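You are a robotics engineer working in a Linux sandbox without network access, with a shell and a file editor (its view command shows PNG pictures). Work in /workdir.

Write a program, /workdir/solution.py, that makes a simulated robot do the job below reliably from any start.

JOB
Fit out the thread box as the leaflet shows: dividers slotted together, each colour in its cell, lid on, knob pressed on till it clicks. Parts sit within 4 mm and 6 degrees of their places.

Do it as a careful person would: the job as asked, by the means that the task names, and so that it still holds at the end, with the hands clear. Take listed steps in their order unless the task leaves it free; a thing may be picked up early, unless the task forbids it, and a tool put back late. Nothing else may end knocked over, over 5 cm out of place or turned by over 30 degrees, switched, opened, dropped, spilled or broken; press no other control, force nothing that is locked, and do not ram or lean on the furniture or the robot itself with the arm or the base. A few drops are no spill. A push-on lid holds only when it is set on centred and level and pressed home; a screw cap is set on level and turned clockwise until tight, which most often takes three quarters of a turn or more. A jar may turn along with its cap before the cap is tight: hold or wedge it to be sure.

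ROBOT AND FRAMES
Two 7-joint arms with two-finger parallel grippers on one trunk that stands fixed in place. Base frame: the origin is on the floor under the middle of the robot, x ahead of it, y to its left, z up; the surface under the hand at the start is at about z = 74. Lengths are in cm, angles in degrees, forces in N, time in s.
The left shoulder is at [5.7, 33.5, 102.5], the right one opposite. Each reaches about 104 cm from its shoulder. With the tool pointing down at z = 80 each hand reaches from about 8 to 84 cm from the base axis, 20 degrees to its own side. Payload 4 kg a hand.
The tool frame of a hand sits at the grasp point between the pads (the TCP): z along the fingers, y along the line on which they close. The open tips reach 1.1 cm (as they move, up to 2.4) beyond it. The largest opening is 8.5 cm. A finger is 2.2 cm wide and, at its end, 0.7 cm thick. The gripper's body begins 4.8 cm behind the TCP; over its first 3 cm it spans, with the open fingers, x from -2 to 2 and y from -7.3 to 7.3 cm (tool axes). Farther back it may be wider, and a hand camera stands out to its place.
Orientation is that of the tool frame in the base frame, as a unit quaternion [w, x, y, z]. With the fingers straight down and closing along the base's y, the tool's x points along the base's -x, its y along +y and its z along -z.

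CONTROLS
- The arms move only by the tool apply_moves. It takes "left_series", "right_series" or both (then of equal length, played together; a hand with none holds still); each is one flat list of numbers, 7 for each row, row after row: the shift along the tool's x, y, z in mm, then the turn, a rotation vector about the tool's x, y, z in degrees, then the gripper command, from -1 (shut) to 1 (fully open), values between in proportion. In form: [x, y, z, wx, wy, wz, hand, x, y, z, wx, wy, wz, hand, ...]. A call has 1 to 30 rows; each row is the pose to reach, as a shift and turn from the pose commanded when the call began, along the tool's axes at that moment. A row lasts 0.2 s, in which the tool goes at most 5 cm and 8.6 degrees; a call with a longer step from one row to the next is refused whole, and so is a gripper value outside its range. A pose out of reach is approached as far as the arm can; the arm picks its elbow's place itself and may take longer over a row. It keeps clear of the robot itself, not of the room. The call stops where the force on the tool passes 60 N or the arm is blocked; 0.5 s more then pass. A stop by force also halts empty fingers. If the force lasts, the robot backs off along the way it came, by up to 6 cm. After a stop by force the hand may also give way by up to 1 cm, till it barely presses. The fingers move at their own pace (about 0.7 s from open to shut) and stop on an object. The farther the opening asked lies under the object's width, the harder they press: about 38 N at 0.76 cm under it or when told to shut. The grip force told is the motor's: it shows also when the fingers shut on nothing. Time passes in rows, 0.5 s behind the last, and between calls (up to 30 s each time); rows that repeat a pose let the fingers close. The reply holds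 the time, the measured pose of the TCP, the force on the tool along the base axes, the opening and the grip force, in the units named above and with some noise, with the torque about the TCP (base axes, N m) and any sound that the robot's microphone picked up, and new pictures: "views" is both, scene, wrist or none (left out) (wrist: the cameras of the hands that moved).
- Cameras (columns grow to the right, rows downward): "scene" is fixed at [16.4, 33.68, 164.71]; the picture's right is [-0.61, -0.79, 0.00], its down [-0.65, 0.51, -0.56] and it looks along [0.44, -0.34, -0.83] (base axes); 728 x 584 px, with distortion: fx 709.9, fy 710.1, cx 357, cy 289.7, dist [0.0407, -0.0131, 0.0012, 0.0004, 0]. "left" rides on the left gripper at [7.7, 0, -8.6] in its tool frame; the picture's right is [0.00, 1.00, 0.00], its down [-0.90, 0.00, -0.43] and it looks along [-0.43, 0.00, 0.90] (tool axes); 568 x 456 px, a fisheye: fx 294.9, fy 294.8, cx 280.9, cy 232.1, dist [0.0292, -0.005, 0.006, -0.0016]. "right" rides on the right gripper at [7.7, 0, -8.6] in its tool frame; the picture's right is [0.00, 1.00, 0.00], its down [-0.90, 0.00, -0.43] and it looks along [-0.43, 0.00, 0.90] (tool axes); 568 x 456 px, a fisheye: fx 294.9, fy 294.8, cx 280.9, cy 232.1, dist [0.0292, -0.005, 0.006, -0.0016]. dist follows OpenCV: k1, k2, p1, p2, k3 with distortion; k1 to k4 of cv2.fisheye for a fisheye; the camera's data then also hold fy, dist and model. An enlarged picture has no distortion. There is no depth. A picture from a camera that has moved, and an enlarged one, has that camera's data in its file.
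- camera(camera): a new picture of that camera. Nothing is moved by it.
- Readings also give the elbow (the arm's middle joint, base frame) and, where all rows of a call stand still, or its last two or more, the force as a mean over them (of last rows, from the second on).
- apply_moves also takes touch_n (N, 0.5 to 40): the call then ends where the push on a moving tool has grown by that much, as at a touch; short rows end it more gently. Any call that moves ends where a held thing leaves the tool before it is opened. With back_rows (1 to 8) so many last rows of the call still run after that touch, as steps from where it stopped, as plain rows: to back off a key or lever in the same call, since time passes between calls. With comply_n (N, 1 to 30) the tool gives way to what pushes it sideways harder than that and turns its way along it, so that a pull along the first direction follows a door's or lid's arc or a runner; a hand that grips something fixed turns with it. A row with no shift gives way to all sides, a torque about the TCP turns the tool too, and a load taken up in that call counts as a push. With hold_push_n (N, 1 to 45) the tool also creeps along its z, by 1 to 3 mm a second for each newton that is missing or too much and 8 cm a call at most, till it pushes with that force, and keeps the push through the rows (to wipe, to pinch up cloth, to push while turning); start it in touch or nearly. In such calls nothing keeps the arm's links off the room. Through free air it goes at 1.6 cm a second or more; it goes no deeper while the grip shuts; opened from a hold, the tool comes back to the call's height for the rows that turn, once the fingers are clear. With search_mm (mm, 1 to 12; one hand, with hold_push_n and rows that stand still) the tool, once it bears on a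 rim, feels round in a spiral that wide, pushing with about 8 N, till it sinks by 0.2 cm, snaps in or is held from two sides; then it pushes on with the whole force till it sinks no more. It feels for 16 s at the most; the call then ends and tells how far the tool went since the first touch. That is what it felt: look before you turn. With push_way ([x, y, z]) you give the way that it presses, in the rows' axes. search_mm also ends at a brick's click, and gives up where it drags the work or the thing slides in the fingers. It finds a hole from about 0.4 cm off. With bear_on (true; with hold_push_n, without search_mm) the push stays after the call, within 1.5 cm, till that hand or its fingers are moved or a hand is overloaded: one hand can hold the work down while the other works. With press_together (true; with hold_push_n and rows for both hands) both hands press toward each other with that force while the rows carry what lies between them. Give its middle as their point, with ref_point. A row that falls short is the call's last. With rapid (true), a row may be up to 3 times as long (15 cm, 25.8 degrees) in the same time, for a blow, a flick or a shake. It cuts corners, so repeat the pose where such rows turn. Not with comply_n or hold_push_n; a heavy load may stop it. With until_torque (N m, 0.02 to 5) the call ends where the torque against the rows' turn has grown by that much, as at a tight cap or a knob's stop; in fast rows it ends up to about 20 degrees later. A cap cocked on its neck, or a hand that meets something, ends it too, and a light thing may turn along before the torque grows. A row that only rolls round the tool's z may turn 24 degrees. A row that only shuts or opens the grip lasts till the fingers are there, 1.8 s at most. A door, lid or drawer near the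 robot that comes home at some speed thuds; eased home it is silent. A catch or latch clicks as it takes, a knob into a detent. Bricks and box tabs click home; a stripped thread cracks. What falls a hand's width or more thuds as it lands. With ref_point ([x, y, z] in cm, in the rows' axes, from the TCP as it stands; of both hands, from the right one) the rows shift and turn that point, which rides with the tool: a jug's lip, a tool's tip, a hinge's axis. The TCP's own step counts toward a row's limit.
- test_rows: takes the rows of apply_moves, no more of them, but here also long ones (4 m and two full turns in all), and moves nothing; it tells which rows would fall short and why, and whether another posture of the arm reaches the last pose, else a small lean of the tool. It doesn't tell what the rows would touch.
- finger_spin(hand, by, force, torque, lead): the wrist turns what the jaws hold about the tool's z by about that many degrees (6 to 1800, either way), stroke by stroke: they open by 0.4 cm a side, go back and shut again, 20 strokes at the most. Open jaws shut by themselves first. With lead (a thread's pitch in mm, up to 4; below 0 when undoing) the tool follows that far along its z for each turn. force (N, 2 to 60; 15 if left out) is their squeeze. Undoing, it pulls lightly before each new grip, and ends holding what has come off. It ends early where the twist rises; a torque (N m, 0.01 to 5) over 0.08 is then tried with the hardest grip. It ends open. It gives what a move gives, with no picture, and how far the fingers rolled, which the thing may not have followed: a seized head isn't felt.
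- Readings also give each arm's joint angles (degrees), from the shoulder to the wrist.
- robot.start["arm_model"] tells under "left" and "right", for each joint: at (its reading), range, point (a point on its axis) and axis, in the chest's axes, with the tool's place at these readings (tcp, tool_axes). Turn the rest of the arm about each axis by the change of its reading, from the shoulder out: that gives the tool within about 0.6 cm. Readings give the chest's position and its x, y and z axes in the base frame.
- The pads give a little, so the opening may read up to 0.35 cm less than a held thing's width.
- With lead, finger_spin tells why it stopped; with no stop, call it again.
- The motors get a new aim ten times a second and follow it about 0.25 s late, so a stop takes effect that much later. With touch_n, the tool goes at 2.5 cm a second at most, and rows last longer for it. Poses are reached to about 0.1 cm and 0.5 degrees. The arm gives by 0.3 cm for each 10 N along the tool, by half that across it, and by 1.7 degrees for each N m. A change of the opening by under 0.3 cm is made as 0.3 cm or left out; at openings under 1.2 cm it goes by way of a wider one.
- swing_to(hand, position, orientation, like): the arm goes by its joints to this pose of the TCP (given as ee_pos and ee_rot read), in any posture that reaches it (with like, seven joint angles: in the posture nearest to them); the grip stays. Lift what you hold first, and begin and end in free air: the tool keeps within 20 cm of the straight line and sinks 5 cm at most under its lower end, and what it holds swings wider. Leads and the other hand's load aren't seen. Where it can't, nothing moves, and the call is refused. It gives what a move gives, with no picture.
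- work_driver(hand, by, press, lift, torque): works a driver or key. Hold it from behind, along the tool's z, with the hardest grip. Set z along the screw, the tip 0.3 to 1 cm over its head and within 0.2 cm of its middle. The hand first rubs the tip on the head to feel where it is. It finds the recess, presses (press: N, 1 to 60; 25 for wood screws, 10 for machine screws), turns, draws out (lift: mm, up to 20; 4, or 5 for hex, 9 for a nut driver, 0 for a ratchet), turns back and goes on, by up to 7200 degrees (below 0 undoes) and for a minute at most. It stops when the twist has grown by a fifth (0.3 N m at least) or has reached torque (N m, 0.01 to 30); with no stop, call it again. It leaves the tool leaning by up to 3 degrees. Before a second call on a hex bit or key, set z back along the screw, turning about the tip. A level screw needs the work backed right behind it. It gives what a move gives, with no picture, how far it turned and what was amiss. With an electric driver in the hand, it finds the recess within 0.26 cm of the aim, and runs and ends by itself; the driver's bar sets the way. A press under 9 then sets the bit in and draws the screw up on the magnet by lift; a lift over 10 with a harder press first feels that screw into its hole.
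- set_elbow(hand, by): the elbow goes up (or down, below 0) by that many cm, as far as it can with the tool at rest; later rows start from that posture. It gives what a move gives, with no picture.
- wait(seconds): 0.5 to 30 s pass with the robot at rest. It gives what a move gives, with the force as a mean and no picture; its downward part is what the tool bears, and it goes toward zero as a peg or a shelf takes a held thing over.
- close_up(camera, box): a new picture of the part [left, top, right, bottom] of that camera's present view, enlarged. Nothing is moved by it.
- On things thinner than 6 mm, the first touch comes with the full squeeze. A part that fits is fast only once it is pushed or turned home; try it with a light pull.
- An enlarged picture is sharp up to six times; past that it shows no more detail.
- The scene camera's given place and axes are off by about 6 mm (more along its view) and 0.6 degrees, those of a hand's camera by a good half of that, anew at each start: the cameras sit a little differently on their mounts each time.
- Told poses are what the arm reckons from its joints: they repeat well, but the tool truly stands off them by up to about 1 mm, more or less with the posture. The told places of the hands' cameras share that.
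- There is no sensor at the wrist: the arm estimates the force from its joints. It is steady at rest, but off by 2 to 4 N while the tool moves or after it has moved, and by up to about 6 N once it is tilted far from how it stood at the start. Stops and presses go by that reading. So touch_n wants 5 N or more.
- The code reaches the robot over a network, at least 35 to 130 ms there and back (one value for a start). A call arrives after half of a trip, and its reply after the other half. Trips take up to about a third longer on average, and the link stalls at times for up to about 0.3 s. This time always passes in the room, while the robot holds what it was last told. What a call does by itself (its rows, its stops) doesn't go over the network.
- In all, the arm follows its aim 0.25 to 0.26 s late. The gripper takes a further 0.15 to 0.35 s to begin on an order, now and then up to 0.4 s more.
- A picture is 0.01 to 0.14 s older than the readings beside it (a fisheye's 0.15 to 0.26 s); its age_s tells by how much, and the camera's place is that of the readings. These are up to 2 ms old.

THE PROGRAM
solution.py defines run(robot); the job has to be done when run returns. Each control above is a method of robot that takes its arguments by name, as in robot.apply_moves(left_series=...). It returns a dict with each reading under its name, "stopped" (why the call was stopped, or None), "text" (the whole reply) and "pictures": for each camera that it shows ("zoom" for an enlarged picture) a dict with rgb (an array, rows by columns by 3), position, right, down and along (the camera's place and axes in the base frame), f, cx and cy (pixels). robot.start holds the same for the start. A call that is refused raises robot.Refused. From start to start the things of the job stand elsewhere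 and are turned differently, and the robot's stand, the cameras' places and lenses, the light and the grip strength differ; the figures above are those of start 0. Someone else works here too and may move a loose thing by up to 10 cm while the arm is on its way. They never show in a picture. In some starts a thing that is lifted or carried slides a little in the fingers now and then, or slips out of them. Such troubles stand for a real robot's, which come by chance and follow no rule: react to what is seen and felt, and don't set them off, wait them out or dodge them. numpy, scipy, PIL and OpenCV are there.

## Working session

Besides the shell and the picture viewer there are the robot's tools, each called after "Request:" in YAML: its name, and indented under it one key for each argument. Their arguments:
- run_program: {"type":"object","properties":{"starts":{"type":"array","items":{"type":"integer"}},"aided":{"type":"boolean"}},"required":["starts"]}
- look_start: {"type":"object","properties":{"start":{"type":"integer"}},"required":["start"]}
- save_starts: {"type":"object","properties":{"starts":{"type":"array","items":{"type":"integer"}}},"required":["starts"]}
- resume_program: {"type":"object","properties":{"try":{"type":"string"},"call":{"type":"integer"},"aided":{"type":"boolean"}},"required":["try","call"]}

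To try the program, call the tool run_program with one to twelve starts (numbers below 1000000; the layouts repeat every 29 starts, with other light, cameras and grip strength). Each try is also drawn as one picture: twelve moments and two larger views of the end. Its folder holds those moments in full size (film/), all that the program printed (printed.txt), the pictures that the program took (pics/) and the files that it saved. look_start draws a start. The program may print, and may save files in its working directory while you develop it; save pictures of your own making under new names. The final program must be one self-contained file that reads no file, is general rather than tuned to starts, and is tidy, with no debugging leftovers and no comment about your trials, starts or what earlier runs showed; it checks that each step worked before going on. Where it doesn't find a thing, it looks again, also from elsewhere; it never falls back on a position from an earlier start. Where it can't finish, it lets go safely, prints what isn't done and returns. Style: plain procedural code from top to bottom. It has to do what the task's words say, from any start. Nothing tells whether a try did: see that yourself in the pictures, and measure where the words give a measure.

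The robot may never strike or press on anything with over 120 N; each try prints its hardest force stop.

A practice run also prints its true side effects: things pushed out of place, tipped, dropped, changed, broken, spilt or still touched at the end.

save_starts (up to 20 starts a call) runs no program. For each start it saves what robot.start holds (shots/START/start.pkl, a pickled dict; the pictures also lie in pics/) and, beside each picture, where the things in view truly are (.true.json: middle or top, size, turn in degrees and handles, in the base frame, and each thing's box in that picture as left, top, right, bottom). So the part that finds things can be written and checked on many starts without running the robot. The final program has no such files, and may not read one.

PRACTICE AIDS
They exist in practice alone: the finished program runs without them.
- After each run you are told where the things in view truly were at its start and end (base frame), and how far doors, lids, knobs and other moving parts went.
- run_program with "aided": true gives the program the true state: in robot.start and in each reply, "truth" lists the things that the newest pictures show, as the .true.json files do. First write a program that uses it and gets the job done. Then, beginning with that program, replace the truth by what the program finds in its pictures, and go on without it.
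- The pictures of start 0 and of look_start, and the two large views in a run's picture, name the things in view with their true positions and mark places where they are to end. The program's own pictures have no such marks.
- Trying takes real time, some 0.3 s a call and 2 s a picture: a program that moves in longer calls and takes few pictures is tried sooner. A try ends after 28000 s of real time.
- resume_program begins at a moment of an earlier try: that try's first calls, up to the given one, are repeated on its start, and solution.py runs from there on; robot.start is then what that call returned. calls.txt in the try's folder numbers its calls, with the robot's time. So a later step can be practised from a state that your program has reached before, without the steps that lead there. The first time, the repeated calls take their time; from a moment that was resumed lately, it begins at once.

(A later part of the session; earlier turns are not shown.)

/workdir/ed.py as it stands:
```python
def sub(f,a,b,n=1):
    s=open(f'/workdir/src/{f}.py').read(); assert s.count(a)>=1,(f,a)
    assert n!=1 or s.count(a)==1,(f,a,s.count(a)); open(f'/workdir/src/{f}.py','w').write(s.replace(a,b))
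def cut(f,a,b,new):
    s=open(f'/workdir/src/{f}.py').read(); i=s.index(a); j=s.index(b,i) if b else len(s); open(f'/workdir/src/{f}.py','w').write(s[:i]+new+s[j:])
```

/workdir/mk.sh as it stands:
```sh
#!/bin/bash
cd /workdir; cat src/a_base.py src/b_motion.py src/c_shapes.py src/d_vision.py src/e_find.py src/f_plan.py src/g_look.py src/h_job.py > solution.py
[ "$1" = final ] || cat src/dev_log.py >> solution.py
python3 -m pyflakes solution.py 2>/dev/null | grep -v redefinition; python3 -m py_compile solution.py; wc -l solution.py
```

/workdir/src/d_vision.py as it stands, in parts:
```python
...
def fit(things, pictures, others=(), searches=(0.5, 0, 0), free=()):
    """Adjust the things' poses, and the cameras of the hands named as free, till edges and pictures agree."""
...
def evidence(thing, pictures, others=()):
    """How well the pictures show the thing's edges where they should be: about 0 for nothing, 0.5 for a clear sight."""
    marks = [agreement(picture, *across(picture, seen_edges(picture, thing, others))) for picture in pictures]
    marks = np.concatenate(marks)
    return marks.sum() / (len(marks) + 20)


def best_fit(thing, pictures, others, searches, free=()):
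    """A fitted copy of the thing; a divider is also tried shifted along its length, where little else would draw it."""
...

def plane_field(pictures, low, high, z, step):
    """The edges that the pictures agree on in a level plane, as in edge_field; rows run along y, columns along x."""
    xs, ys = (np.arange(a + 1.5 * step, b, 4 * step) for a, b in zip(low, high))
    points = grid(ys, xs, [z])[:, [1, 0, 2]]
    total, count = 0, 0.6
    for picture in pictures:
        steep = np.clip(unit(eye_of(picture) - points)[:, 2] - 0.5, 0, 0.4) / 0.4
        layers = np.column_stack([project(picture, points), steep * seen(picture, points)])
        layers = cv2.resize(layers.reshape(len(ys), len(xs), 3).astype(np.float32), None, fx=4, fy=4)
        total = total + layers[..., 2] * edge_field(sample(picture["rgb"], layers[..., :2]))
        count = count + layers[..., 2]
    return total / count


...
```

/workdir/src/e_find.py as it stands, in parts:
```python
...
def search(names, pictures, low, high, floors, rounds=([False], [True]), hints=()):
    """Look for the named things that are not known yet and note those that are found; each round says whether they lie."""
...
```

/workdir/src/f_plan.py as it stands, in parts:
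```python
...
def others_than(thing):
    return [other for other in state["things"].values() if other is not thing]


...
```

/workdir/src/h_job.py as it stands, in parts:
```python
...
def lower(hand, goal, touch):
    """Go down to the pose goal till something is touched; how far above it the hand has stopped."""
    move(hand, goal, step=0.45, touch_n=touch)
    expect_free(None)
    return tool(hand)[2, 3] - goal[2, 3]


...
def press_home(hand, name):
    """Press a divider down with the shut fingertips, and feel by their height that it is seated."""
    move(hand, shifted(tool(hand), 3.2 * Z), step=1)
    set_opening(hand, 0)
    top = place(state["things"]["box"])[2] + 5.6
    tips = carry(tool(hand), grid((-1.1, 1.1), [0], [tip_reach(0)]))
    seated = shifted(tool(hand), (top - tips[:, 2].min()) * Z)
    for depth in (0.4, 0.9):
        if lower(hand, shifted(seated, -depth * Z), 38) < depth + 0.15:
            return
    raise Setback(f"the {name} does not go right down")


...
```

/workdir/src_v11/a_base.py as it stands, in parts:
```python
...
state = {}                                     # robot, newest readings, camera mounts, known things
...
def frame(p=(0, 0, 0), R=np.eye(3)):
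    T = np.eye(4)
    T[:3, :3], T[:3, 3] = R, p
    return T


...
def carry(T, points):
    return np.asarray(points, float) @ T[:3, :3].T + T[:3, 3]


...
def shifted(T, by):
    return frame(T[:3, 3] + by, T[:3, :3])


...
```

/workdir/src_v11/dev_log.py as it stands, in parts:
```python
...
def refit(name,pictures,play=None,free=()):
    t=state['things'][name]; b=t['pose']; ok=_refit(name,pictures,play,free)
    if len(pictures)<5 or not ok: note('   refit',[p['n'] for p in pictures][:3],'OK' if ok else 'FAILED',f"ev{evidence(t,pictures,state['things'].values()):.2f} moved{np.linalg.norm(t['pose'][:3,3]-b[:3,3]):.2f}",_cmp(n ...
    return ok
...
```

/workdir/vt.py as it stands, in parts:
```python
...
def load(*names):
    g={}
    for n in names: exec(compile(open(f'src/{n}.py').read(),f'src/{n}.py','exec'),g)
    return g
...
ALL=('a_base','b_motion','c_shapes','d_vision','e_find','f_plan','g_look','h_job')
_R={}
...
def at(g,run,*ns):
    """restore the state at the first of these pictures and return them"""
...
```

```bash
cd /workdir && grep -n "best_fit\|refit(" src/[a-h]_*.py; awk '/^#9[0-3] /{f=1} f{print} /^#13[0-9] /{exit}' runs/048_start513/trace.txt | cut -c1-230 | sed 's/ q\[[^]]*\]//' 
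```

```text
src/d_vision.py:168:def best_fit(thing, pictures, others, searches, free=()):
src/g_look.py:157:def refit(name, pictures, play=None, free=()):
src/g_look.py:161:    trial = best_fit(dict(thing, play=thing["play"] if play is None else play), pictures, others, (0.7, 0.25, 0, 0), free)
src/g_look.py:177:    found = refit(name, pictures, UPRIGHT)
src/g_look.py:237:    if not refit(base, pictures):
src/h_job.py:93:    found = refit(name, [photo(hand)], play)
src/h_job.py:98:    if not (found and refit(name, [photo(hand)], play)):
src/h_job.py:130:    if not refit(base, pictures, free=[OTHER[hand]]):
src/h_job.py:140:    trial = best_fit(dict(thing, play=IN_HAND, axes=T[:3, :3]), pictures, others, (0.7, 0.4, 0.2, 0, 0))
src/h_job.py:242:        found = refit(name, [photo(hand), photo(OTHER[hand], place(thing))], LOOSE)
src/h_job.py:255:    if not (pictures and refit("box", pictures)):
#90 t216 lower<take l n6 {'touch_n': 8} p[66.12, 5.79, 80.45] y-89p0r0 F[-1.7, 0.8, -1.7] g2.0/0 e27 d[-0.2 -0.   0.3][-0.   0.   0.2]  
#91 t218 set_opening<take l n4  p[66.09, 5.79, 80.43] y-89p0r0 F[-1.9, 1.2, -1.4] g0.4/23 e27 d[-0.3  0.  -0.2][0. 0. 0.]  
#92 t220 rise<take l n6  p[66.08, 5.73, 87.03] y-89p0r-0 F[-0.6, 0.7, -0.8] g0.4/23 e27 d[-0.1 -0.6  0.1][ 0.  -0.2  0. ]  
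STEP at 92
#93 t221 travel<put l n2  p[66.04, 5.33, 87.07] y-90p0r0 F[-1.7, -0.4, -1.1] g0.4/23 e26 d[0.3 0.6 0.5][-0.2  0.4 -0.1]  
   refit [94, 95] OK ev0.43 moved0.06 box [68.75  5.33 76.8 ] y-89.6 t0.0 | err[-0.05 -0.47  0.  ] y-90.0 t0
   hold [94, 95] ev0.31>0.49 d[ 0.48 -0.01  0.  ][-0.23  0.1  -0.14] before  err[-0.08  0.02  0.05] y-90.0 t0 after second lower divider [66.03  4.84 84.45] y90.3 t0.7 | err[-0.07 -0.46  0.05] y-90.0 t0
#96 t223 lower<thread_in l n6 {'touch_n': 8} p[66.05, 6.16, 85.26] y-90p6r-1 F[-2.3, 1.9, -1.0] g0.4/23 e30 d[0.2 0.2 0. ][ 0.3 -0.3  0. ]  
#97 t228 thread_in<set_down l n24 {'touch_n': 14} p[66.01, 6.14, 82.85] y-90p0r-0 F[-0.7, 3.0, 0.6] g0.4/23 e27 d[-0.2 -0.  -0.7][-0.2  0.2 -0.1]  
#98 t230 lower<thread_in l n8 {'touch_n': 14} p[66.06, 6.15, 80.41] y-90p0r-0 F[-2.3, 0.4, 0.2] g0.4/23 e27 d[0.3 0.1 0.9][-0.1  0.1 -0.1]  
#99 t232 set_opening<put l n4  p[66.07, 6.14, 80.34] y-90p0r-0 F[-2.4, 0.0, -2.9] g1.48/0 e27 d[ 0.1 -0.1 -0.7][0. 0. 0.]  
#100 t234 press_home<put l n5  p[66.06, 6.12, 83.56] y-90p0r-0 F[-2.4, 0.3, -2.9] g1.48/0 e27 d[-0.1 -0.2  0.2][-0.1  0.1 -0. ]  
#101 t236 set_opening<press_home l n4  p[66.07, 6.13, 83.56] y-90p0r-0 F[-2.3, 0.3, -2.9] g0.0/22 e27 d[0.1 0.1 0. ][0. 0. 0.]  
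#102 t238 lower<press_home l n6 {'touch_n': 38} p[66.07, 6.15, 81.95] y-90p0r-0 F[-3.8, 2.3, 3.7] g0.0/16 e27 d[0.  0.2 3.4][ 0.  -0.2  0. ]  
#103 t239 rise<put l n3  p[66.02, 6.1, 84.73] y-90p0r-0 F[-1.5, 1.4, -1.5] g0.0/22 e27 d[-0.5 -0.5 -2.8][ 0.   0.2 -0.1]  
   refit [104, 105] OK ev0.31 moved0.11 box [68.71  5.44 76.8 ] y-89.7 t0.0 | err[-0.09 -0.66  0.  ] y-90.0 t0
   refit [104, 105] OK ev0.23 moved0.77 second lower divider [66.18  6.54 77.8 ] y90.6 t0.0 | err[0.08 0.44 0.  ] y-90.0 t0
   confirm True False ev0.23 second lower divider [66.18  6.54 77.8 ] y90.6 t0.0 | err[0.08 0.44 0.  ] y-90.0 t0
STEP at 105
PLAN second lower divider left cost 0.3 final True from second lower divider [66.18  6.54 77.8 ] y90.6 t0.0 | err[0.08 0.44 0.  ] y-90.0 t0
#106 t242 set_opening<take l n4  p[66.04, 6.11, 84.68] y-90p0r-0 F[-1.8, 1.4, -1.6] g2.0/0 e27 d[ 0.2  0.1 -0.5][0. 0. 0.]  
#107 t243 rise<travel l n1  p[66.04, 6.1, 85.04] y-90p0r-0 F[-1.7, 0.6, 0.2] g2.0/0 e27 d[ 0.  -0.1  0.3][0. 0. 0.]  
#108 t244 travel<close_in l n4  p[57.18, 6.43, 84.98] y-89p0r-0 F[-0.7, 1.1, -1.6] g2.0/0 e30 d[ 0.  -0.2 -0.3][ 0.  -0.2  0.1]  
   refit [109] OK ev0.29 moved0.38 second lower divider [66.06  6.18 77.8 ] y90.0 t0.0 | err[-0.04  0.08  0.  ] y-90.0 t0
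#110 t246 travel<close_in l n3  p[61.53, 6.2, 84.9] y-90p0r0 F[-2.5, 3.1, -1.1] g2.0/0 e29 d[-0.3  0.3 -1.1][-0.1  0.1  0.1]  
   refit [111] OK ev0.32 moved0.10 second lower divider [66.14  6.23 77.8 ] y90.2 t0.0 | err[0.04 0.13 0.  ] y-90.0 t0
#112 t247 travel<close_in l n3  p[66.18, 6.24, 85.09] y-90p-0r-0 F[-1.3, 1.4, -3.3] g2.0/0 e27 d[0.4 0.1 0.8][ 0.1 -0.1 -0.1]  
#113 t249 lower<take l n7 {'touch_n': 8} p[66.16, 6.26, 82.55] y-90p-0r-0 F[-1.0, 2.2, -1.7] g2.0/0 e27 d[ 0.2  0.3 -0.7][ 0.2 -0.1 -0.1]  
#114 t251 lower<take l n6 {'touch_n': 8} p[66.11, 6.17, 80.46] y-89p-0r-0 F[-1.6, 0.6, -1.2] g2.0/0 e27 d[-0.3 -0.6  0.4][ 0.2 -0.1  0.4]  
#115 t253 set_opening<take l n4  p[66.02, 6.19, 80.49] y-90p-0r0 F[-1.3, 0.0, -1.7] g0.4/23 e27 d[-0.9  0.2  0.3][-0.2  0.2 -0.2]  
#116 t255 rise<take l n6  p[66.1, 6.13, 86.99] y-89p-0r0 F[-0.2, 1.3, -1.0] g0.4/23 e27 d[ 0.8 -0.6 -0.3][ 0.  -0.   0.1]  
STEP at 116
#117 t256 travel<put l n2  p[66.05, 5.51, 87.0] y-90p0r0 F[-1.0, 0.9, -0.8] g0.4/23 e26 d[ 0.4  0.8 -0.2][-0.1  0.2 -0.1]  
   refit [118, 119] OK ev0.37 moved0.11 box [68.71  5.55 76.8 ] y-89.7 t0.0 | err[-0.09 -0.55  0.  ] y-90.0 t0
   hold [118, 119] ev0.28>0.45 d[-0.23  0.01  0.02][-0.18 -0.08 -0.19] before  err[0.04 0.11 0.08] y-90.0 t0 after second lower divider [66.02  5.73 84.36] y90.4 t0.4 | err[0.02 0.33 0.06] y-90.0 t0
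#120 t258 lower<thread_in l n5 {'touch_n': 8} p[65.98, 5.62, 85.34] y-90p6r-0 F[-1.2, 0.7, -2.2] g0.4/23 e30 d[-0.4 -0.5 -0.1][ 0.2 -0.3  0. ]  
#121 t264 thread_in<set_down l n24 {'touch_n': 14} p[66.11, 5.82, 83.33] y-90p1r-0 F[-2.3, 3.7, 3.9] g0.4/23 e27 d[0.9 1.5 3.9][-0.6 -0.1  0.1]  
#122 t266 lower<thread_in l n9 {'touch_n': 14} p[66.11, 5.7, 82.09] y-90p0r-1 F[-1.1, 2.0, 1.9] g0.4/23 e27 d[ 0.9  0.3 17.5][-0.3 -0.4  0.3] stopped in row 8 (left hand): the force on the tool chang
#123 t267 set_opening<put l n4  p[66.01, 5.67, 82.02] y-90p-0r-0 F[-0.9, 1.8, -1.1] g1.48/0 e27 d[-1.  -0.3 -0.7][ 0.6  0.5 -0.2]  
#124 t269 press_home<put l n5  p[66.02, 5.68, 85.27] y-90p-0r-0 F[-0.5, 0.2, -1.3] g1.48/0 e27 d[0.1 0.1 0.5][-0.  0.  0.]  
#125 t271 set_opening<press_home l n4  p[66.02, 5.68, 85.24] y-90p-0r-0 F[-0.6, 0.1, -1.3] g0.0/22 e26 d[ 0.   0.  -0.3][0. 0. 0.]  
#126 t274 lower<press_home l n11 {'touch_n': 38} p[66.21, 5.65, 83.9] y-90p1r-1 F[-9.2, 6.5, 30.6] g0.0/17 e27 d[ 1.9 -0.3 22.9][-0.9 -0.7 -0. ]  
#127 t276 lower<press_home l n8 {'touch_n': 38} p[66.52, 5.74, 83.99] y-90p1r-1 F[-1.4, 1.5, 2.0] g0.0/18 e27 d[ 5.   0.6 28.8][-1. -1. -0.] stopped in row 8 (left hand): the force on the tool passed
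SETBACK the second lower divider does not go right down
#128 t277 rise<travel l n1  p[66.48, 5.56, 84.79] y-90p1r-1 F[-0.6, 1.9, -2.6] g0.0/22 e27 d[-0.4 -1.8 -3.4][-0.1 -0.1 -0.1]  stops so far: 1, the hardest at 63 N
#129 t281 travel<park l n17  p[44.0, 31.05, 102.19] y-0p-0r-0 F[-2.0, 0.7, -2.1] g0.0/21 e37 d[0.  0.5 1.9][ 0.2  0.  -0.2]  stops so far: 1, the hardest at 63 N
#130 t286 travel<park r n26  p[44.01, -30.97, 101.92] y0p0r0 F[0.1, 3.4, 0.8] g8.52/0 e-33 d[ 0.1  0.3 -0.8][0. 0. 0.]  stops so far: 1, the hardest at 63 N
```

```bash
cd /workdir && cat src/e_find.py; cat ed.py
```

```text
# ---------------------------------------------------------------- telling things by their colour
# A tint is (log red/green, log blue/green, log brightness), taken relative to the wood of the box's floor.

THREAD = {"red": (0.89, 0.17, -0.6), "orange": (0.45, -0.51, -0.3), "yellow": (0.05, -0.92, -0.2),
          "green": (-0.88, -0.31, -0.6), "blue": (-0.71, 0.84, -0.5), "purple": (0.32, 1.07, -0.5),
          "pink": (0.35, 0.5, 0.0), "white": (-0.12, 0.21, 0.2), "black": (-0.16, 0.34, -1.1)}
TINT = {"box": (0.2, -0.3), "lid": (-0.4, 0.46), "knob": (0.22, -0.22), "divider": (-0.1, 0.2)}
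CARD_CASTS = [(0, 0), (-0.03, 0.06), (0.04, -0.08), (-0.1, -0.04)]      # card that faces upward, a board or the table


def tints(picture, points):
    logs = np.log(sample(picture["rgb"], project(picture, points)) + 4)
    return logs @ [[1, 0, 1 / 3], [-1, -1, 1 / 3], [0, 1, 1 / 3]] - state["wood"][picture["hand"]]


def patch_tint(picture, thing, points, normals, others):
    """The tint of a patch of the thing's surface, as far as it faces the camera; NaN where it doesn't show."""
    points, normals = carry(thing["pose"], points), normals @ thing["pose"][:3, :3].T
    facing = np.sum(unit(eye_of(picture) - points) * normals, 1)
    well_lit = facing + normals[:, 2] > 0.4 + 0.9 * (normals[:, 2].max() > 0.5)
    points = points[facing > 0.25 if thing["kind"] == "divider" else (facing > 0.35) & well_lit]
    if len(points):
        points = points[seen(picture, points, solids_of([thing] + [other for other in others if other is not thing]))]
    return np.median(tints(picture, points), 0) if len(points) > 2 else np.full(3, np.nan)


def round_patch(ends, sides):
    """Points and normals on a round thing: rings on its ends as (radius, z), and bands round it as (radius, z)."""
    rings = [(circle(radius, z, 16), Z * np.sign(z)) for radius, z in ends]
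    rings += [(circle(radius, z, 24), None) for radius, z in sides]
    normals = [np.cross(ring[:, 3:], Z) if normal is None else np.tile(normal, (len(ring), 1)) for ring, normal in rings]
    return np.vstack([ring[:, :3] for ring, _ in rings]), np.vstack(normals)


def tint_of(thing, pictures, others):
    """A thing's tint over all pictures; a reel's brightness is counted against its own wooden rim."""
    if thing["kind"] == "reel":
        patches = [round_patch([(0.8, 2.9), (0.8, -2.9)], [(1.6, z) for z in (-1.5, -0.5, 0.5, 1.5)]),
                   round_patch([(1.58, 2.9), (1.58, -2.9)], [(1.75, 2.73), (1.75, -2.73)])]
    elif thing["kind"] == "knob":
        patches = [round_patch([(0.8, 1.03), (0.95, -0.12), (0.45, -1.1)], [(1.14, 0.3), (1.14, 0.6)])]
    elif thing["kind"] == "divider":
        faces = grid([-7, -6, -5, -4, -1, 0, 1, 4, 5, 6, 7], [0.2, -0.2], [-0.3, 0.3])
        patches = [(faces, np.sign(faces * Y))]
    else:
        band = oblong(7.9, 7.9, 4.5) if thing["kind"] == "box" else oblong(8.3, 8.3, 6.45)
        patches = [(band[:, :3], np.cross(Z, band[:, 3:]) if thing["kind"] == "box" else np.tile(Z, (len(band), 1)))]
    found = np.array([[patch_tint(picture, thing, *patch, others) for patch in patches] for picture in pictures])
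    found = found[:, 0] - found[:, -1] * [0, 0, 1]
    found = found[np.isfinite(found).all(1)]
    return np.median(found, 0) if len(found) else np.full(3, 9.0)


def tint_misfit(name, tint):
    if name in THREAD:
        return np.linalg.norm((tint - THREAD[name]) * [1, 1, 0.35])
    if "divider" in name:
        return 5 * np.linalg.norm(tint[:2] - TINT["divider"] - CARD_CASTS, axis=1).min()
    return 2 * np.linalg.norm(tint[:2] - TINT[name])


def learn_wood(pictures):
    """Take the box's floor as the reference for each camera's colours."""
    box = state["things"]["box"]
    floor = grid(range(-6, 7, 2), range(-6, 7, 2), [2])
    normals = np.tile(Z, (len(floor), 1))
    for hand in SIDE:
        found = np.array([patch_tint(picture, box, floor, normals, []) for picture in pictures if picture["hand"] == hand])
        if np.isfinite(found).any():
            state["wood"][hand] = state["wood"][hand] + np.nanmedian(found, 0)


def label_marks(pictures, box):
    """For each good view of the box's front: how clearly a dark blue plate ends on both sides where the label would."""
    patches = [grid(side * np.array(xs), [-9.5], [0.7, 1, 1.3])
               for side in (1, -1) for xs in ((2.5, 2.8, 3.1), (3.9, 4.2, 4.5))]
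    marks, normals = [], np.tile(-Y, (9, 1))
    for picture in pictures:
        found = np.array([patch_tint(picture, box, patch, normals, state["things"].values()) for patch in patches])
        if np.isfinite(found).all():
            marks.append(((found[0::2] - found[1::2]) @ [-1, 1, -0.5]).min())
    return marks


def map_ground(pictures):
    """The height of the ground on a centimetre grid: the green table, or else a board. The wall is where the green ends."""
    xs, ys = (np.arange(a, b) for a, b in zip(*AREA))
    points, votes = grid(xs, ys, [TABLE + BOARD / 2]), 0
    for picture in pictures:
        shown = seen(picture, points, solids_of(state["things"].values()))
        votes = votes + shown * np.where(tints(picture, points)[:, 0] < -0.25, 1, -0.7)
    covered = (votes <= 0).reshape(len(xs), len(ys)).astype(np.uint8)
    boards = cv2.dilate(cv2.erode(covered, np.ones((7, 7))), np.ones((9, 9)))      # smaller patches are loose things
    state["ground"] = TABLE + BOARD * boards
    state["wall"] = min(ys[np.argmax(covered[6:36].mean(0) < 0.5)] - 0.5, NEAREST_WALL)


def ground_at(points):
    row, column = np.clip(np.rint(points[:, :2] - AREA[0]), 0, np.array(state["ground"].shape) - 1).astype(int).T
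    return state["ground"][row, column]


# ---------------------------------------------------------------- finding things

RESTING = np.array([0.5, 0.5, 0.02, 0.1, 0.1, 3])        # play of a thing that rests on a known floor
UPRIGHT = np.array([0.8, 0.8, 0.5, 1.6, 1.6, 3])         # of one that stands at some height
LOOSE = np.array([0.8, 0.8, 0.5, 8, 8, 8])               # of one that may lie anyhow
NEARLY = np.array([0.8, 0.8, 0.15, 2, 2, 3])             # of such a one once it has been seen from several sides
AREA = (28, -68), (92, 62)
FARTHEST = 88                                            # no hand gets at things beyond this x
GROUNDS = [TABLE, TABLE + BOARD]
TOPS = {"box": (2, 5.6, 7.8), "lid": (6.35,)}            # the box's floor, walls and reels, and the lid's window, may bear things
DIVIDERS = ["first lower divider", "second lower divider", "first upper divider", "second upper divider"]
NAMES = ["box", "lid", *THREAD, *DIVIDERS, "knob"]
CLEAR = {"box": 0.24, "lid": 0.3, "reel": 0.24, "divider": 0.22, "knob": 0.18}     # least evidence for a thing
RESTS = {"box": {0: 0}, "lid": {}, "reel": {0: 2.9, 90: 1.75, 180: 2.9},          # tilt at rest: height over the floor
         "knob": {0: 1.1, 60: 1.1, 90: 1.2, 180: 1.05}, "divider": {0: 1.8, 180: 1.8}}


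def kind_of(name):
    return "reel" if name in THREAD else name.split()[-1]


def tipped(yaw, tilt):
    return turn(Z * yaw) @ turn(Y * tilt)


def tilt_of(thing):
    return angle_between(thing["pose"][:3, 2], Z)


def heights(thing):
    return carry(thing["pose"], SHAPES[thing["kind"]]["edges"][:, :3])[:, 2]


def stands(thing):
    tilt = tilt_of(thing)
    return tilt < 8 or (tilt > 172 and thing["kind"] != "knob")


def upward(thing):
    """The way by which fingers come to a thing: from straight above, or along a flat thing's axis that is nearest to that."""
    axes = thing["pose"][:3, :3]
    column = abs(axes[2]).argmax()
    return Z if thing["kind"] in ("reel", "knob") else axes[:, column] * np.sign(axes[2, column])


def lies_flat(thing):
    return thing["kind"] == "divider" and abs(thing["pose"][2, 1]) > abs(thing["pose"][2, 2])


def ready(thing):
    """Whether a thing lies so that one grip can bring it to its place."""
    return stands(thing) if thing["kind"] in ("reel", "knob") else not lies_flat(thing)


def base_name():
    """What shows where the box is: the box itself, or its lid once that covers it."""
    return "lid" if "lid" in state["done"] else "box"


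def floors_at(point, margin=0.0):
    """The heights at which things may rest within a margin round this point."""
    holders = [thing for name, thing in state["things"].items() if name in (base_name(), "lid") and stands(thing)]
    near = [thing for thing in holders if abs(carry(inverse(thing["pose"]), point)[:2]).max() < 9.5 + margin]
    return GROUNDS + [place(thing)[2] + top for thing in near for top in TOPS[thing["kind"]]]


def tint_votes(kind, pictures, points):
    """For rows of points: near 1 where all pictures show this kind's tint on no known thing, near -1 where they show another."""
    total, count = 0, 0.5
    known = [(pose, half + 0.25, is_drum) for pose, half, is_drum in solids_of(state["things"].values())]
    for picture in pictures:
        tint, shown = tints(picture, points), in_view(picture, points)
        like = shown & (np.linalg.norm(tint[..., :2] - TINT[kind], axis=-1) < 0.15)
        shown[like] = seen(picture, points[like], known)
        total, count = total + shown * (2 * like - 1), count + shown
    return total / count


def card_poses(pictures, low, high, step=0.6):
    """Rough poses of a divider that lies or leans anyhow: where a plate of its size, and no larger, looks like card."""
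    xs, ys = (np.arange(a - 10, b + 10, step) for a, b in zip(low, high))
    votes = np.full((len(xs), len(ys), 30), -1.0)
    for level in range(14):
        votes[..., 8 + level] = tint_votes("divider", pictures, grid(xs, ys, [TABLE + step * level]).reshape(len(xs), -1, 3))
    middles, poses = np.argwhere(votes[16:-16, 16:-16] > 0) + (16, 16, 0), []
    plate = grid(np.linspace(-7, 7, 8), [0], (-1.2, 0, 1.2))
    ring = np.vstack([grid(np.linspace(-6, 6, 5), [0], (-2.8, 2.8)), grid((-8.8, 8.8), [0], (-1, 0, 1))])
    turns = [tipped(yaw, slope) @ turn(X * roll) for yaw, slope, roll in grid(range(0, 180, 8), (-16, 0, 16), range(-60, 91, 30))]
    merits = np.zeros((len(turns), len(middles)), np.float32)
    for (i, R), (spots, weight) in itertools.product(enumerate(turns), ((plate, 1), (ring, -0.7))):
        merits[i] += weight * votes[tuple((middles[:, None] + np.rint(spots @ R.T / step).astype(int)).T)].mean(0)
    for _ in range(3 if len(middles) else 0):
        near = np.linalg.norm(middles - middles[merits.max(0).argmax()], axis=1) * step < 6
        for i in np.argsort(-merits[:, near].max(1))[:5]:
            middle = (xs[0], ys[0], TABLE - 8 * step) + step * middles[near][merits[i, near].argmax()]
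            poses += [frame(middle, turns[i] @ turn(X * flip)) for flip in (0, 180)]
        merits[:, near] = -9
    return poses


def lid_poses(pictures, low, high, step=0.7):
    """Rough poses of a lid that lies askew, from how the points of its colour are spread."""
    xs, ys = (np.arange(a - 10, b + 10, step) for a, b in zip(low, high))
    levels = [grid(xs, ys, [z]).reshape(len(xs), -1, 3) for z in TABLE + np.arange(1, 17, step)]
    points = np.vstack([level[tint_votes("lid", pictures, level) > 0.3] for level in levels])
    if len(points) < 200:
        return []
    points = points[np.linalg.norm(points - np.median(points, 0), axis=1) < 16]
    axis = np.linalg.eigh(np.cov(points.T))[1][:, 0]
    axis *= np.sign(axis[2])
    lean = turn(unit(np.cross(Z, axis)) * angle_between(Z, axis))
    middle = (np.percentile(points @ lean, 3, 0) + np.percentile(points @ lean, 97, 0)) / 2
    return [frame(lean @ middle - 3.2 * axis, lean @ turn(Z * yaw)) for yaw in range(0, 90, 10)]


def guesses(kind, lying, pictures, low, high, floor):
    """Rough poses in which a thing of this kind may stand, or lie, on a floor of that height within the bounds."""
    def peaks(z, outline, yaws, number, **options):
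        found = scan(pictures, low, high, floor + z, outline, yaws, **options)
        solids = bulk_of(state["things"].values()) if kind != "lid" else []
        return [peak for peak in found[:80]
                if not solids or distance_to(solids, np.array([[*peak[:2], floor + z - 0.3]]))[0] > 0.6][:number]

    if kind in ("box", "lid"):
        z, inner, outer = (5.6, 7.9, 8.3) if kind == "box" else (6.4, 7.6, 9)
        rim = np.vstack([oblong(inner, inner, 0, 0.3), oblong(outer, outer, 0, 0.3)])
        return [frame((x, y, floor), tipped(yaw + quarter, 0)) for x, y, yaw in peaks(z, rim, range(0, 90, 2), 2, step=0.25)
                for quarter in ((0, 90) if kind == "box" else (0,))]
    if kind == "divider":
        beyond = line((8.2, 0.2, 0), (10.5, 0.2, 0), 0.15)[:, [0, 1, 2, 4, 3, 5]]      # crosswise: the strip must end
        ends = mirrored(np.vstack([beyond, line((7.8, 0, 0), (7.8, 0.2, 0), 0.04)]), X, Y)
        strip = np.vstack([oblong(7.8, 0.2, 0, 0.15), ends])
        return [frame((x, y, floor + 3.6), turn(Z * yaw) @ turn(X * lean)) @ frame(-1.8 * Z, turn(Y * flip))
                for x, y, yaw in peaks(3.6, strip, np.arange(0, 180, 1.5), 14)
                for flip in (0, 180) for lean in ((-18, 18) if lying else (0,))]
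    if kind == "reel" and lying:
        return [frame((x, y, floor + z), tipped(yaw, tilt))
                for x, y, yaw in peaks(2, oblong(2.7, 1.7, 0, 0.2), range(0, 180, 10), 8, step=0.2, blur=1.3)
                for z, tilt in ((1.75, 90), (3.2, 45), (3.2, 135))]
    if kind == "reel":
        end = np.vstack([circle(1.42, 0, 48), circle(1.75, 0, 24)])
        return [frame((x, y, floor + 2.9)) for x, y, _ in peaks(5.8, end, [0], 11, step=0.12)]
    attitudes = [(0, 0)] + lying * ([(0, 180)] + [(yaw, tilt) for yaw in range(0, 360, 45) for tilt in (60, 90)])
    return [frame((x, y, floor + 1.1), tipped(*attitude))
            for x, y, _ in peaks(1.4, circle(1.22, 0, 40), [0], 3 if lying else 6, step=0.12) for attitude in attitudes]


def settle(thing):
    """Where a thing nearly rests on one of the floors, put it exactly so and narrow its play."""
    tilt, axis, small = tilt_of(thing), thing["pose"][:3, 2], thing["kind"] == "knob"
    if thing["kind"] == "lid" and tilt < 4:
        thing["play"] = UPRIGHT
    for (rest, height), floor in itertools.product(RESTS[thing["kind"]].items(), floors_at(place(thing))):
        above = place(thing)[2] - height - floor
        if abs(tilt - rest) < (14 if small else 5) and (-0.9 if floor == TABLE or small else -0.3) < above < 0.3:
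            upright = turn(unit(np.cross(Z, axis)) * (rest - tilt)) @ thing["pose"][:3, :3]
            thing.update(pose=frame((*place(thing)[:2], floor + height), upright), play=RESTING)
            return


def doubt(thing):
    """The further evidence asked of a thing that lies askew, as other edges could be taken for it."""
    if thing["play"] is not LOOSE or thing["kind"] not in ("divider", "knob"):
        return 0
    return 0.1 if thing["kind"] == "knob" else 0.14 if abs(thing["pose"][2, 1]) > 0.6 else 0.06


def candidates(kind, lying, pictures, low, high, floors, hints):
    """Things of this kind that the pictures show besides the known ones."""
    known = list(state["things"].values())
    poses = [pose for floor in floors for pose in guesses(kind, lying, pictures, low, high, floor)]
    if lying and kind in ("divider", "lid"):
        poses += (card_poses if kind == "divider" else lid_poses)(pictures, low, high)
    searches = (2.5, 2, 1.5) * (kind == "lid") + (1, 0.5, 0.3, 0, 0) if lying else (0.6, 0.3, 0)
    for pose in poses + list(hints):
        thing = dict(kind=kind, pose=pose, play=LOOSE if lying else UPRIGHT if kind == "lid" else RESTING)
        fit([thing], pictures, known, searches)
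        settle(thing)
        fit([thing], pictures, known, searches=(0,))
        thing["evidence"] = evidence(thing, pictures, known)
        if thing["evidence"] > CLEAR[kind] + doubt(thing) and heights(thing).min() > TABLE - 0.3 and place(thing)[0] < FARTHEST:
            if kind == "knob":      # upright it shows little but its outline, which suits a tipped one too
                thing["evidence"] *= 1 + 0.2 * np.sin(np.radians(tilt_of(thing) / 2))
            yield thing


def overlap(thing, others):
    """Whether the thing's core lies in one of the others."""
    cores = {"reel": np.outer((-1.5, 0, 1.5), Z), "divider": np.outer((-6, 0, 6), X), "knob": [0.3 * Z],
             "box": [(8.1, 0, 4)], "lid": [(8.8, 0, 5.5)]}
    core = carry(thing["pose"], cores[thing["kind"]])
    room = 1 if thing["kind"] == "reel" else 0.4 if stands(thing) else 0.1
    return bool(others) and distance_to(bulk_of(others), core).min() < room


def misfit(name, thing, pictures):
    """How badly a found thing suits the name, by its colour and by which way up a divider stands."""
    if "tint" not in thing:
        thing["tint"] = tint_of(thing, pictures, state["things"].values())
    wrong_way_up = "divider" in name and ready(thing) and (tilt_of(thing) < 90) != ("lower" in name)
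    return tint_misfit(name, thing["tint"]) + wrong_way_up


def search(names, pictures, low, high, floors, rounds=([False], [True]), hints=()):
    """Look for the named things that are not known yet and note those that are found; each round says whether they lie."""
    things = state["things"]
    if "ground" in state:
        low, high = np.maximum(low, (AREA[0][0], state["wall"] + 1)), np.minimum(high, (FARTHEST, AREA[1][1]))
    for kind, attitudes in itertools.product(dict.fromkeys(map(kind_of, names)), rounds):
        wanted, found = [name for name in names if name not in things and kind_of(name) == kind], []
        pool = [thing for lying in attitudes if wanted and not (lying and kind == "box")
                for thing in candidates(kind, lying, pictures, low, high, floors[:1] if kind == "box" else floors, hints)]
        for thing in sorted(pool, key=lambda thing: -thing["evidence"]):
            if not overlap(thing, found + list(things.values())) and min(misfit(name, thing, pictures) for name in wanted) < 0.5:
                found.append(thing)
        if not found:
            continue
        costs = np.array([[min(misfit(name, thing, pictures), 1) - 2 * thing["evidence"] for thing in found] for name in wanted])
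        for row, column in zip(*linear_sum_assignment(costs)):
            if misfit(wanted[row], found[column], pictures) < 0.5:
                things[wanted[row]] = found[column]
                state["first_seen"].setdefault(wanted[row], found[column]["pose"])


def calibrate(pictures):
    """Learn from the box, the lid and the reels how the cameras sit on their mounts and how they show colours."""
    things = state["things"]
    boxes = [dict(kind="box", pose=pose, play=RESTING) for pose in guesses("box", False, pictures, *AREA, TABLE)[::2]]
    if boxes:
        fit([min(boxes, key=lambda box: misfit("box", box, pictures) > 0.6)], pictures, searches=(0.9, 0.5, 0.3, 0), free=SIDE)
    search(["box"], pictures, *AREA, GROUNDS)
    if "box" not in things:
        return
    learn_wood(pictures)
    search(["lid", *THREAD], pictures, *AREA, GROUNDS, [[False]])
    for name in THREAD.keys() & things.keys():
        things[name]["play"] = UPRIGHT
    for _ in range(2):
        fit(list(things.values()), pictures, searches=(0.4, 0.2, 0, 0), free=SIDE)
        for thing in things.values():
            settle(thing)
    state["mount"].update({picture["hand"]: inverse(picture["told"]) @ picture["camera"] for picture in pictures})
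def sub(f,a,b,n=1):
    s=open(f'/workdir/src/{f}.py').read(); assert s.count(a)>=1,(f,a)
    assert n!=1 or s.count(a)==1,(f,a,s.count(a)); open(f'/workdir/src/{f}.py','w').write(s.replace(a,b))
def cut(f,a,b,new):
    s=open(f'/workdir/src/{f}.py').read(); i=s.index(a); j=s.index(b,i) if b else len(s); open(f'/workdir/src/{f}.py','w').write(s[:i]+new+s[j:])
```

```bash
cd /workdir && python3 - <<'EOF'
from ed import *
cut('d_vision','def best_fit(','def plane_field','''def best_fit(thing, pictures, others, searches):
    """A fitted copy of the thing. It is also tried shifted, as a divider's length or a box's like edges may hold a fit back."""
    shifts = {"divider": np.outer((-1.3, 1.3, -2.6, 2.6), X), "box": 0.6 * np.array([X, -X, Y, -Y])}.get(thing["kind"], ())
    trials = [dict(thing, pose=thing["pose"] @ frame(shift)) for shift in ((0, 0, 0), *shifts)]
    for trial in trials:
        fit([trial], pictures, others, searches)
    return max(trials, key=lambda trial: evidence(trial, pictures, others) + 0.02 * (trial is trials[0]))


''')
sub('g_look','''pictures, others, (0.7, 0.25, 0, 0), free)
''','''pictures, others, (0.7, 0.25, 0, 0))
    if free:
        fit([trial], pictures, others, (0.25, 0, 0), free)
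''')
sub('h_job','''        if lower(hand, shifted(seated, -depth * Z), 38) < depth + 0.15:
            return
''','''        short = lower(hand, shifted(seated, -depth * Z), 38) - depth
        if short < 0.15:
            return
        if short > 1:      # held up, and pressing on would not help
            break
''')
EOF
cat > w37.py <<'EOF'
import re,glob,sys,random,time
import vt
from vt import *
g=load(*ALL); globals().update(g); np.set_printoptions(precision=2,suppress=True,linewidth=200)
v=lambda s:np.array(s.split(),float); A=[]
for f in sorted(sum((glob.glob(f'runs/{a}_*/trace.txt') for a in ('03[6-9]','04?')),[])):
    for l in open(f):
        m=re.search(r'refit \[(\d+), (\d+)\] OK ev(\S+) moved(\S+) (box|lid) \[(.*?)\] y(\S+) t\S+ \| err\[(.*?)\] y(\S+)',l)
        if m and 'OLD' not in l and (m[5]=='lid' or np.linalg.norm(v(m[8])[:2])>.35): A.append((f.split('/')[1],int(m[1]),int(m[2]),v(m[8]),v(m[6])-v(m[8]),m[5],float(m[3])))
E=[]
for run,a,b,e0,true,name,ev0 in A:
    if run not in vt._R: vt._R.clear()
    try: P=at(g,run,a,b)
    except Exception as e: continue
    if P[0]['hand']==P[1]['hand'] or name not in state['things']: continue
    ok=refit(name,P,free=[P[1]['hand']]); t=state['things'][name]
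    e=carry(t['pose'],(0,0,2.8 if name=='box' else 3.6))-true; ev=evidence(t,P,others_than(t))
    if name=='lid': E.append((np.linalg.norm(e0[:2]),np.linalg.norm(e[:2]),abs(e0[2]),abs(e[2]),ev0,ev))
    if name=='box' or not ok or np.linalg.norm(e)>.22: print(run,a,name,ok,e0,e,ev0,round(ev,2))
print(len(E)); print(np.percentile(E,[0,50,90,100],axis=0))
EOF
export OMP_NUM_THREADS=1; time python3 w37.py
```

```text
036_start291 110 box True [ 0.05 -0.37  0.  ] [-0.11  0.05  0.  ] 0.36 0.42
036_start293 84 box True [ 0.49 -0.07  0.  ] [-0.07  0.04  0.  ] 0.42 0.43
038_start308 775 lid True [-0.06 -0.14  0.14] [-0.21 -0.03 -0.07] 0.45 0.58
039_start322 152 box True [ 0.62 -0.2   0.  ] [-0.03 -0.09  0.  ] 0.36 0.44
041_start351 195 box True [ 0.69 -0.17  0.  ] [ 0.07 -0.06  0.  ] 0.38 0.43
041_start380 185 box True [ 0.57 -0.17  0.  ] [ 0.01 -0.07  0.  ] 0.37 0.42
041_start380 212 box True [0.1  0.55 0.  ] [0.01 0.07 0.  ] 0.38 0.42
042_start416 81 box True [0.61 0.16 0.  ] [-0.01  0.02  0.  ] 0.36 0.44
042_start418 95 box True [-0.36 -0.24  0.  ] [ 0.09 -0.25  0.  ] 0.37 0.37
042_start432 82 box True [ 0.5  -0.07  0.  ] [-0.02  0.01  0.  ] 0.39 0.39
042_start432 132 box True [-0.07  0.38  0.  ] [-0.06 -0.06  0.  ] 0.39 0.41
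048_start505 439 box True [0.18 0.73 0.  ] [ 0.16 -0.04  0.  ] 0.45 0.42
048_start505 445 box True [0.17 1.12 0.  ] [0.15 0.02 0.  ] 0.48 0.42
048_start513 81 box True [-0.09 -0.62  0.  ] [-0.09  0.03  0.  ] 0.37 0.42
048_start513 94 box True [-0.05 -0.47  0.  ] [-0.05  0.09  0.  ] 0.43 0.44
048_start513 104 box True [-0.09 -0.66  0.  ] [-0.08  0.03  0.  ] 0.31 0.45
048_start513 118 box True [-0.09 -0.55  0.  ] [-0.09 -0.    0.  ] 0.37 0.45
048_start515 808 lid True [ 0.11 -0.1   0.18] [ 0.11 -0.09  0.17] 0.58 0.58
41
[[0.02 0.02 0.01 0.01 0.45 0.58]
 [0.09 0.09 0.07 0.07 0.61 0.61]
 [0.15 0.14 0.12 0.11 0.64 0.64]
 [0.16 0.21 0.18 0.17 0.64 0.64]]
real	0m17.986s
user	0m17.392s
sys	0m0.294s
```

```bash
cd /workdir && ./mk.sh final && awk 'length>130' solution.py | wc -l && cp solution.py final_v3.py && rm -rf src_v12 && cp -r src src_v12 && diff final_v2.py final_v3.py
```

```text
1875 solution.py
0
624,627c624,627
< def best_fit(thing, pictures, others, searches, free=()):
<     """A fitted copy of the thing; a divider is also tried shifted along its length, where little else would draw it."""
<     trials = [dict(thing, pose=thing["pose"] @ frame(along * X)) for along in (0, -1.3, 1.3, -2.6, 2.6)]
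<     trials = trials if thing["kind"] == "divider" else trials[:1]
---
> def best_fit(thing, pictures, others, searches):
>     """A fitted copy of the thing. It is also tried shifted, as a divider's length or a box's like edges may hold a fit back."""
>     shifts = {"divider": np.outer((-1.3, 1.3, -2.6, 2.6), X), "box": 0.6 * np.array([X, -X, Y, -Y])}.get(thing["kind"], ())
>     trials = [dict(thing, pose=thing["pose"] @ frame(shift)) for shift in ((0, 0, 0), *shifts)]
629c629
<         fit([trial], pictures, others, searches, free)
---
>         fit([trial], pictures, others, searches)
1397c1397,1399
<     trial = best_fit(dict(thing, play=thing["play"] if play is None else play), pictures, others, (0.7, 0.25, 0, 0), free)
---
>     trial = best_fit(dict(thing, play=thing["play"] if play is None else play), pictures, others, (0.7, 0.25, 0, 0))
>     if free:
>         fit([trial], pictures, others, (0.25, 0, 0), free)
1734c1736,1737
<         if lower(hand, shifted(seated, -depth * Z), 38) < depth + 0.15:
---
>         short = lower(hand, shifted(seated, -depth * Z), 38) - depth
>         if short < 0.15:
1735a1739,1740
>         if short > 1:      # held up, and pressing on would not help
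>             break
```

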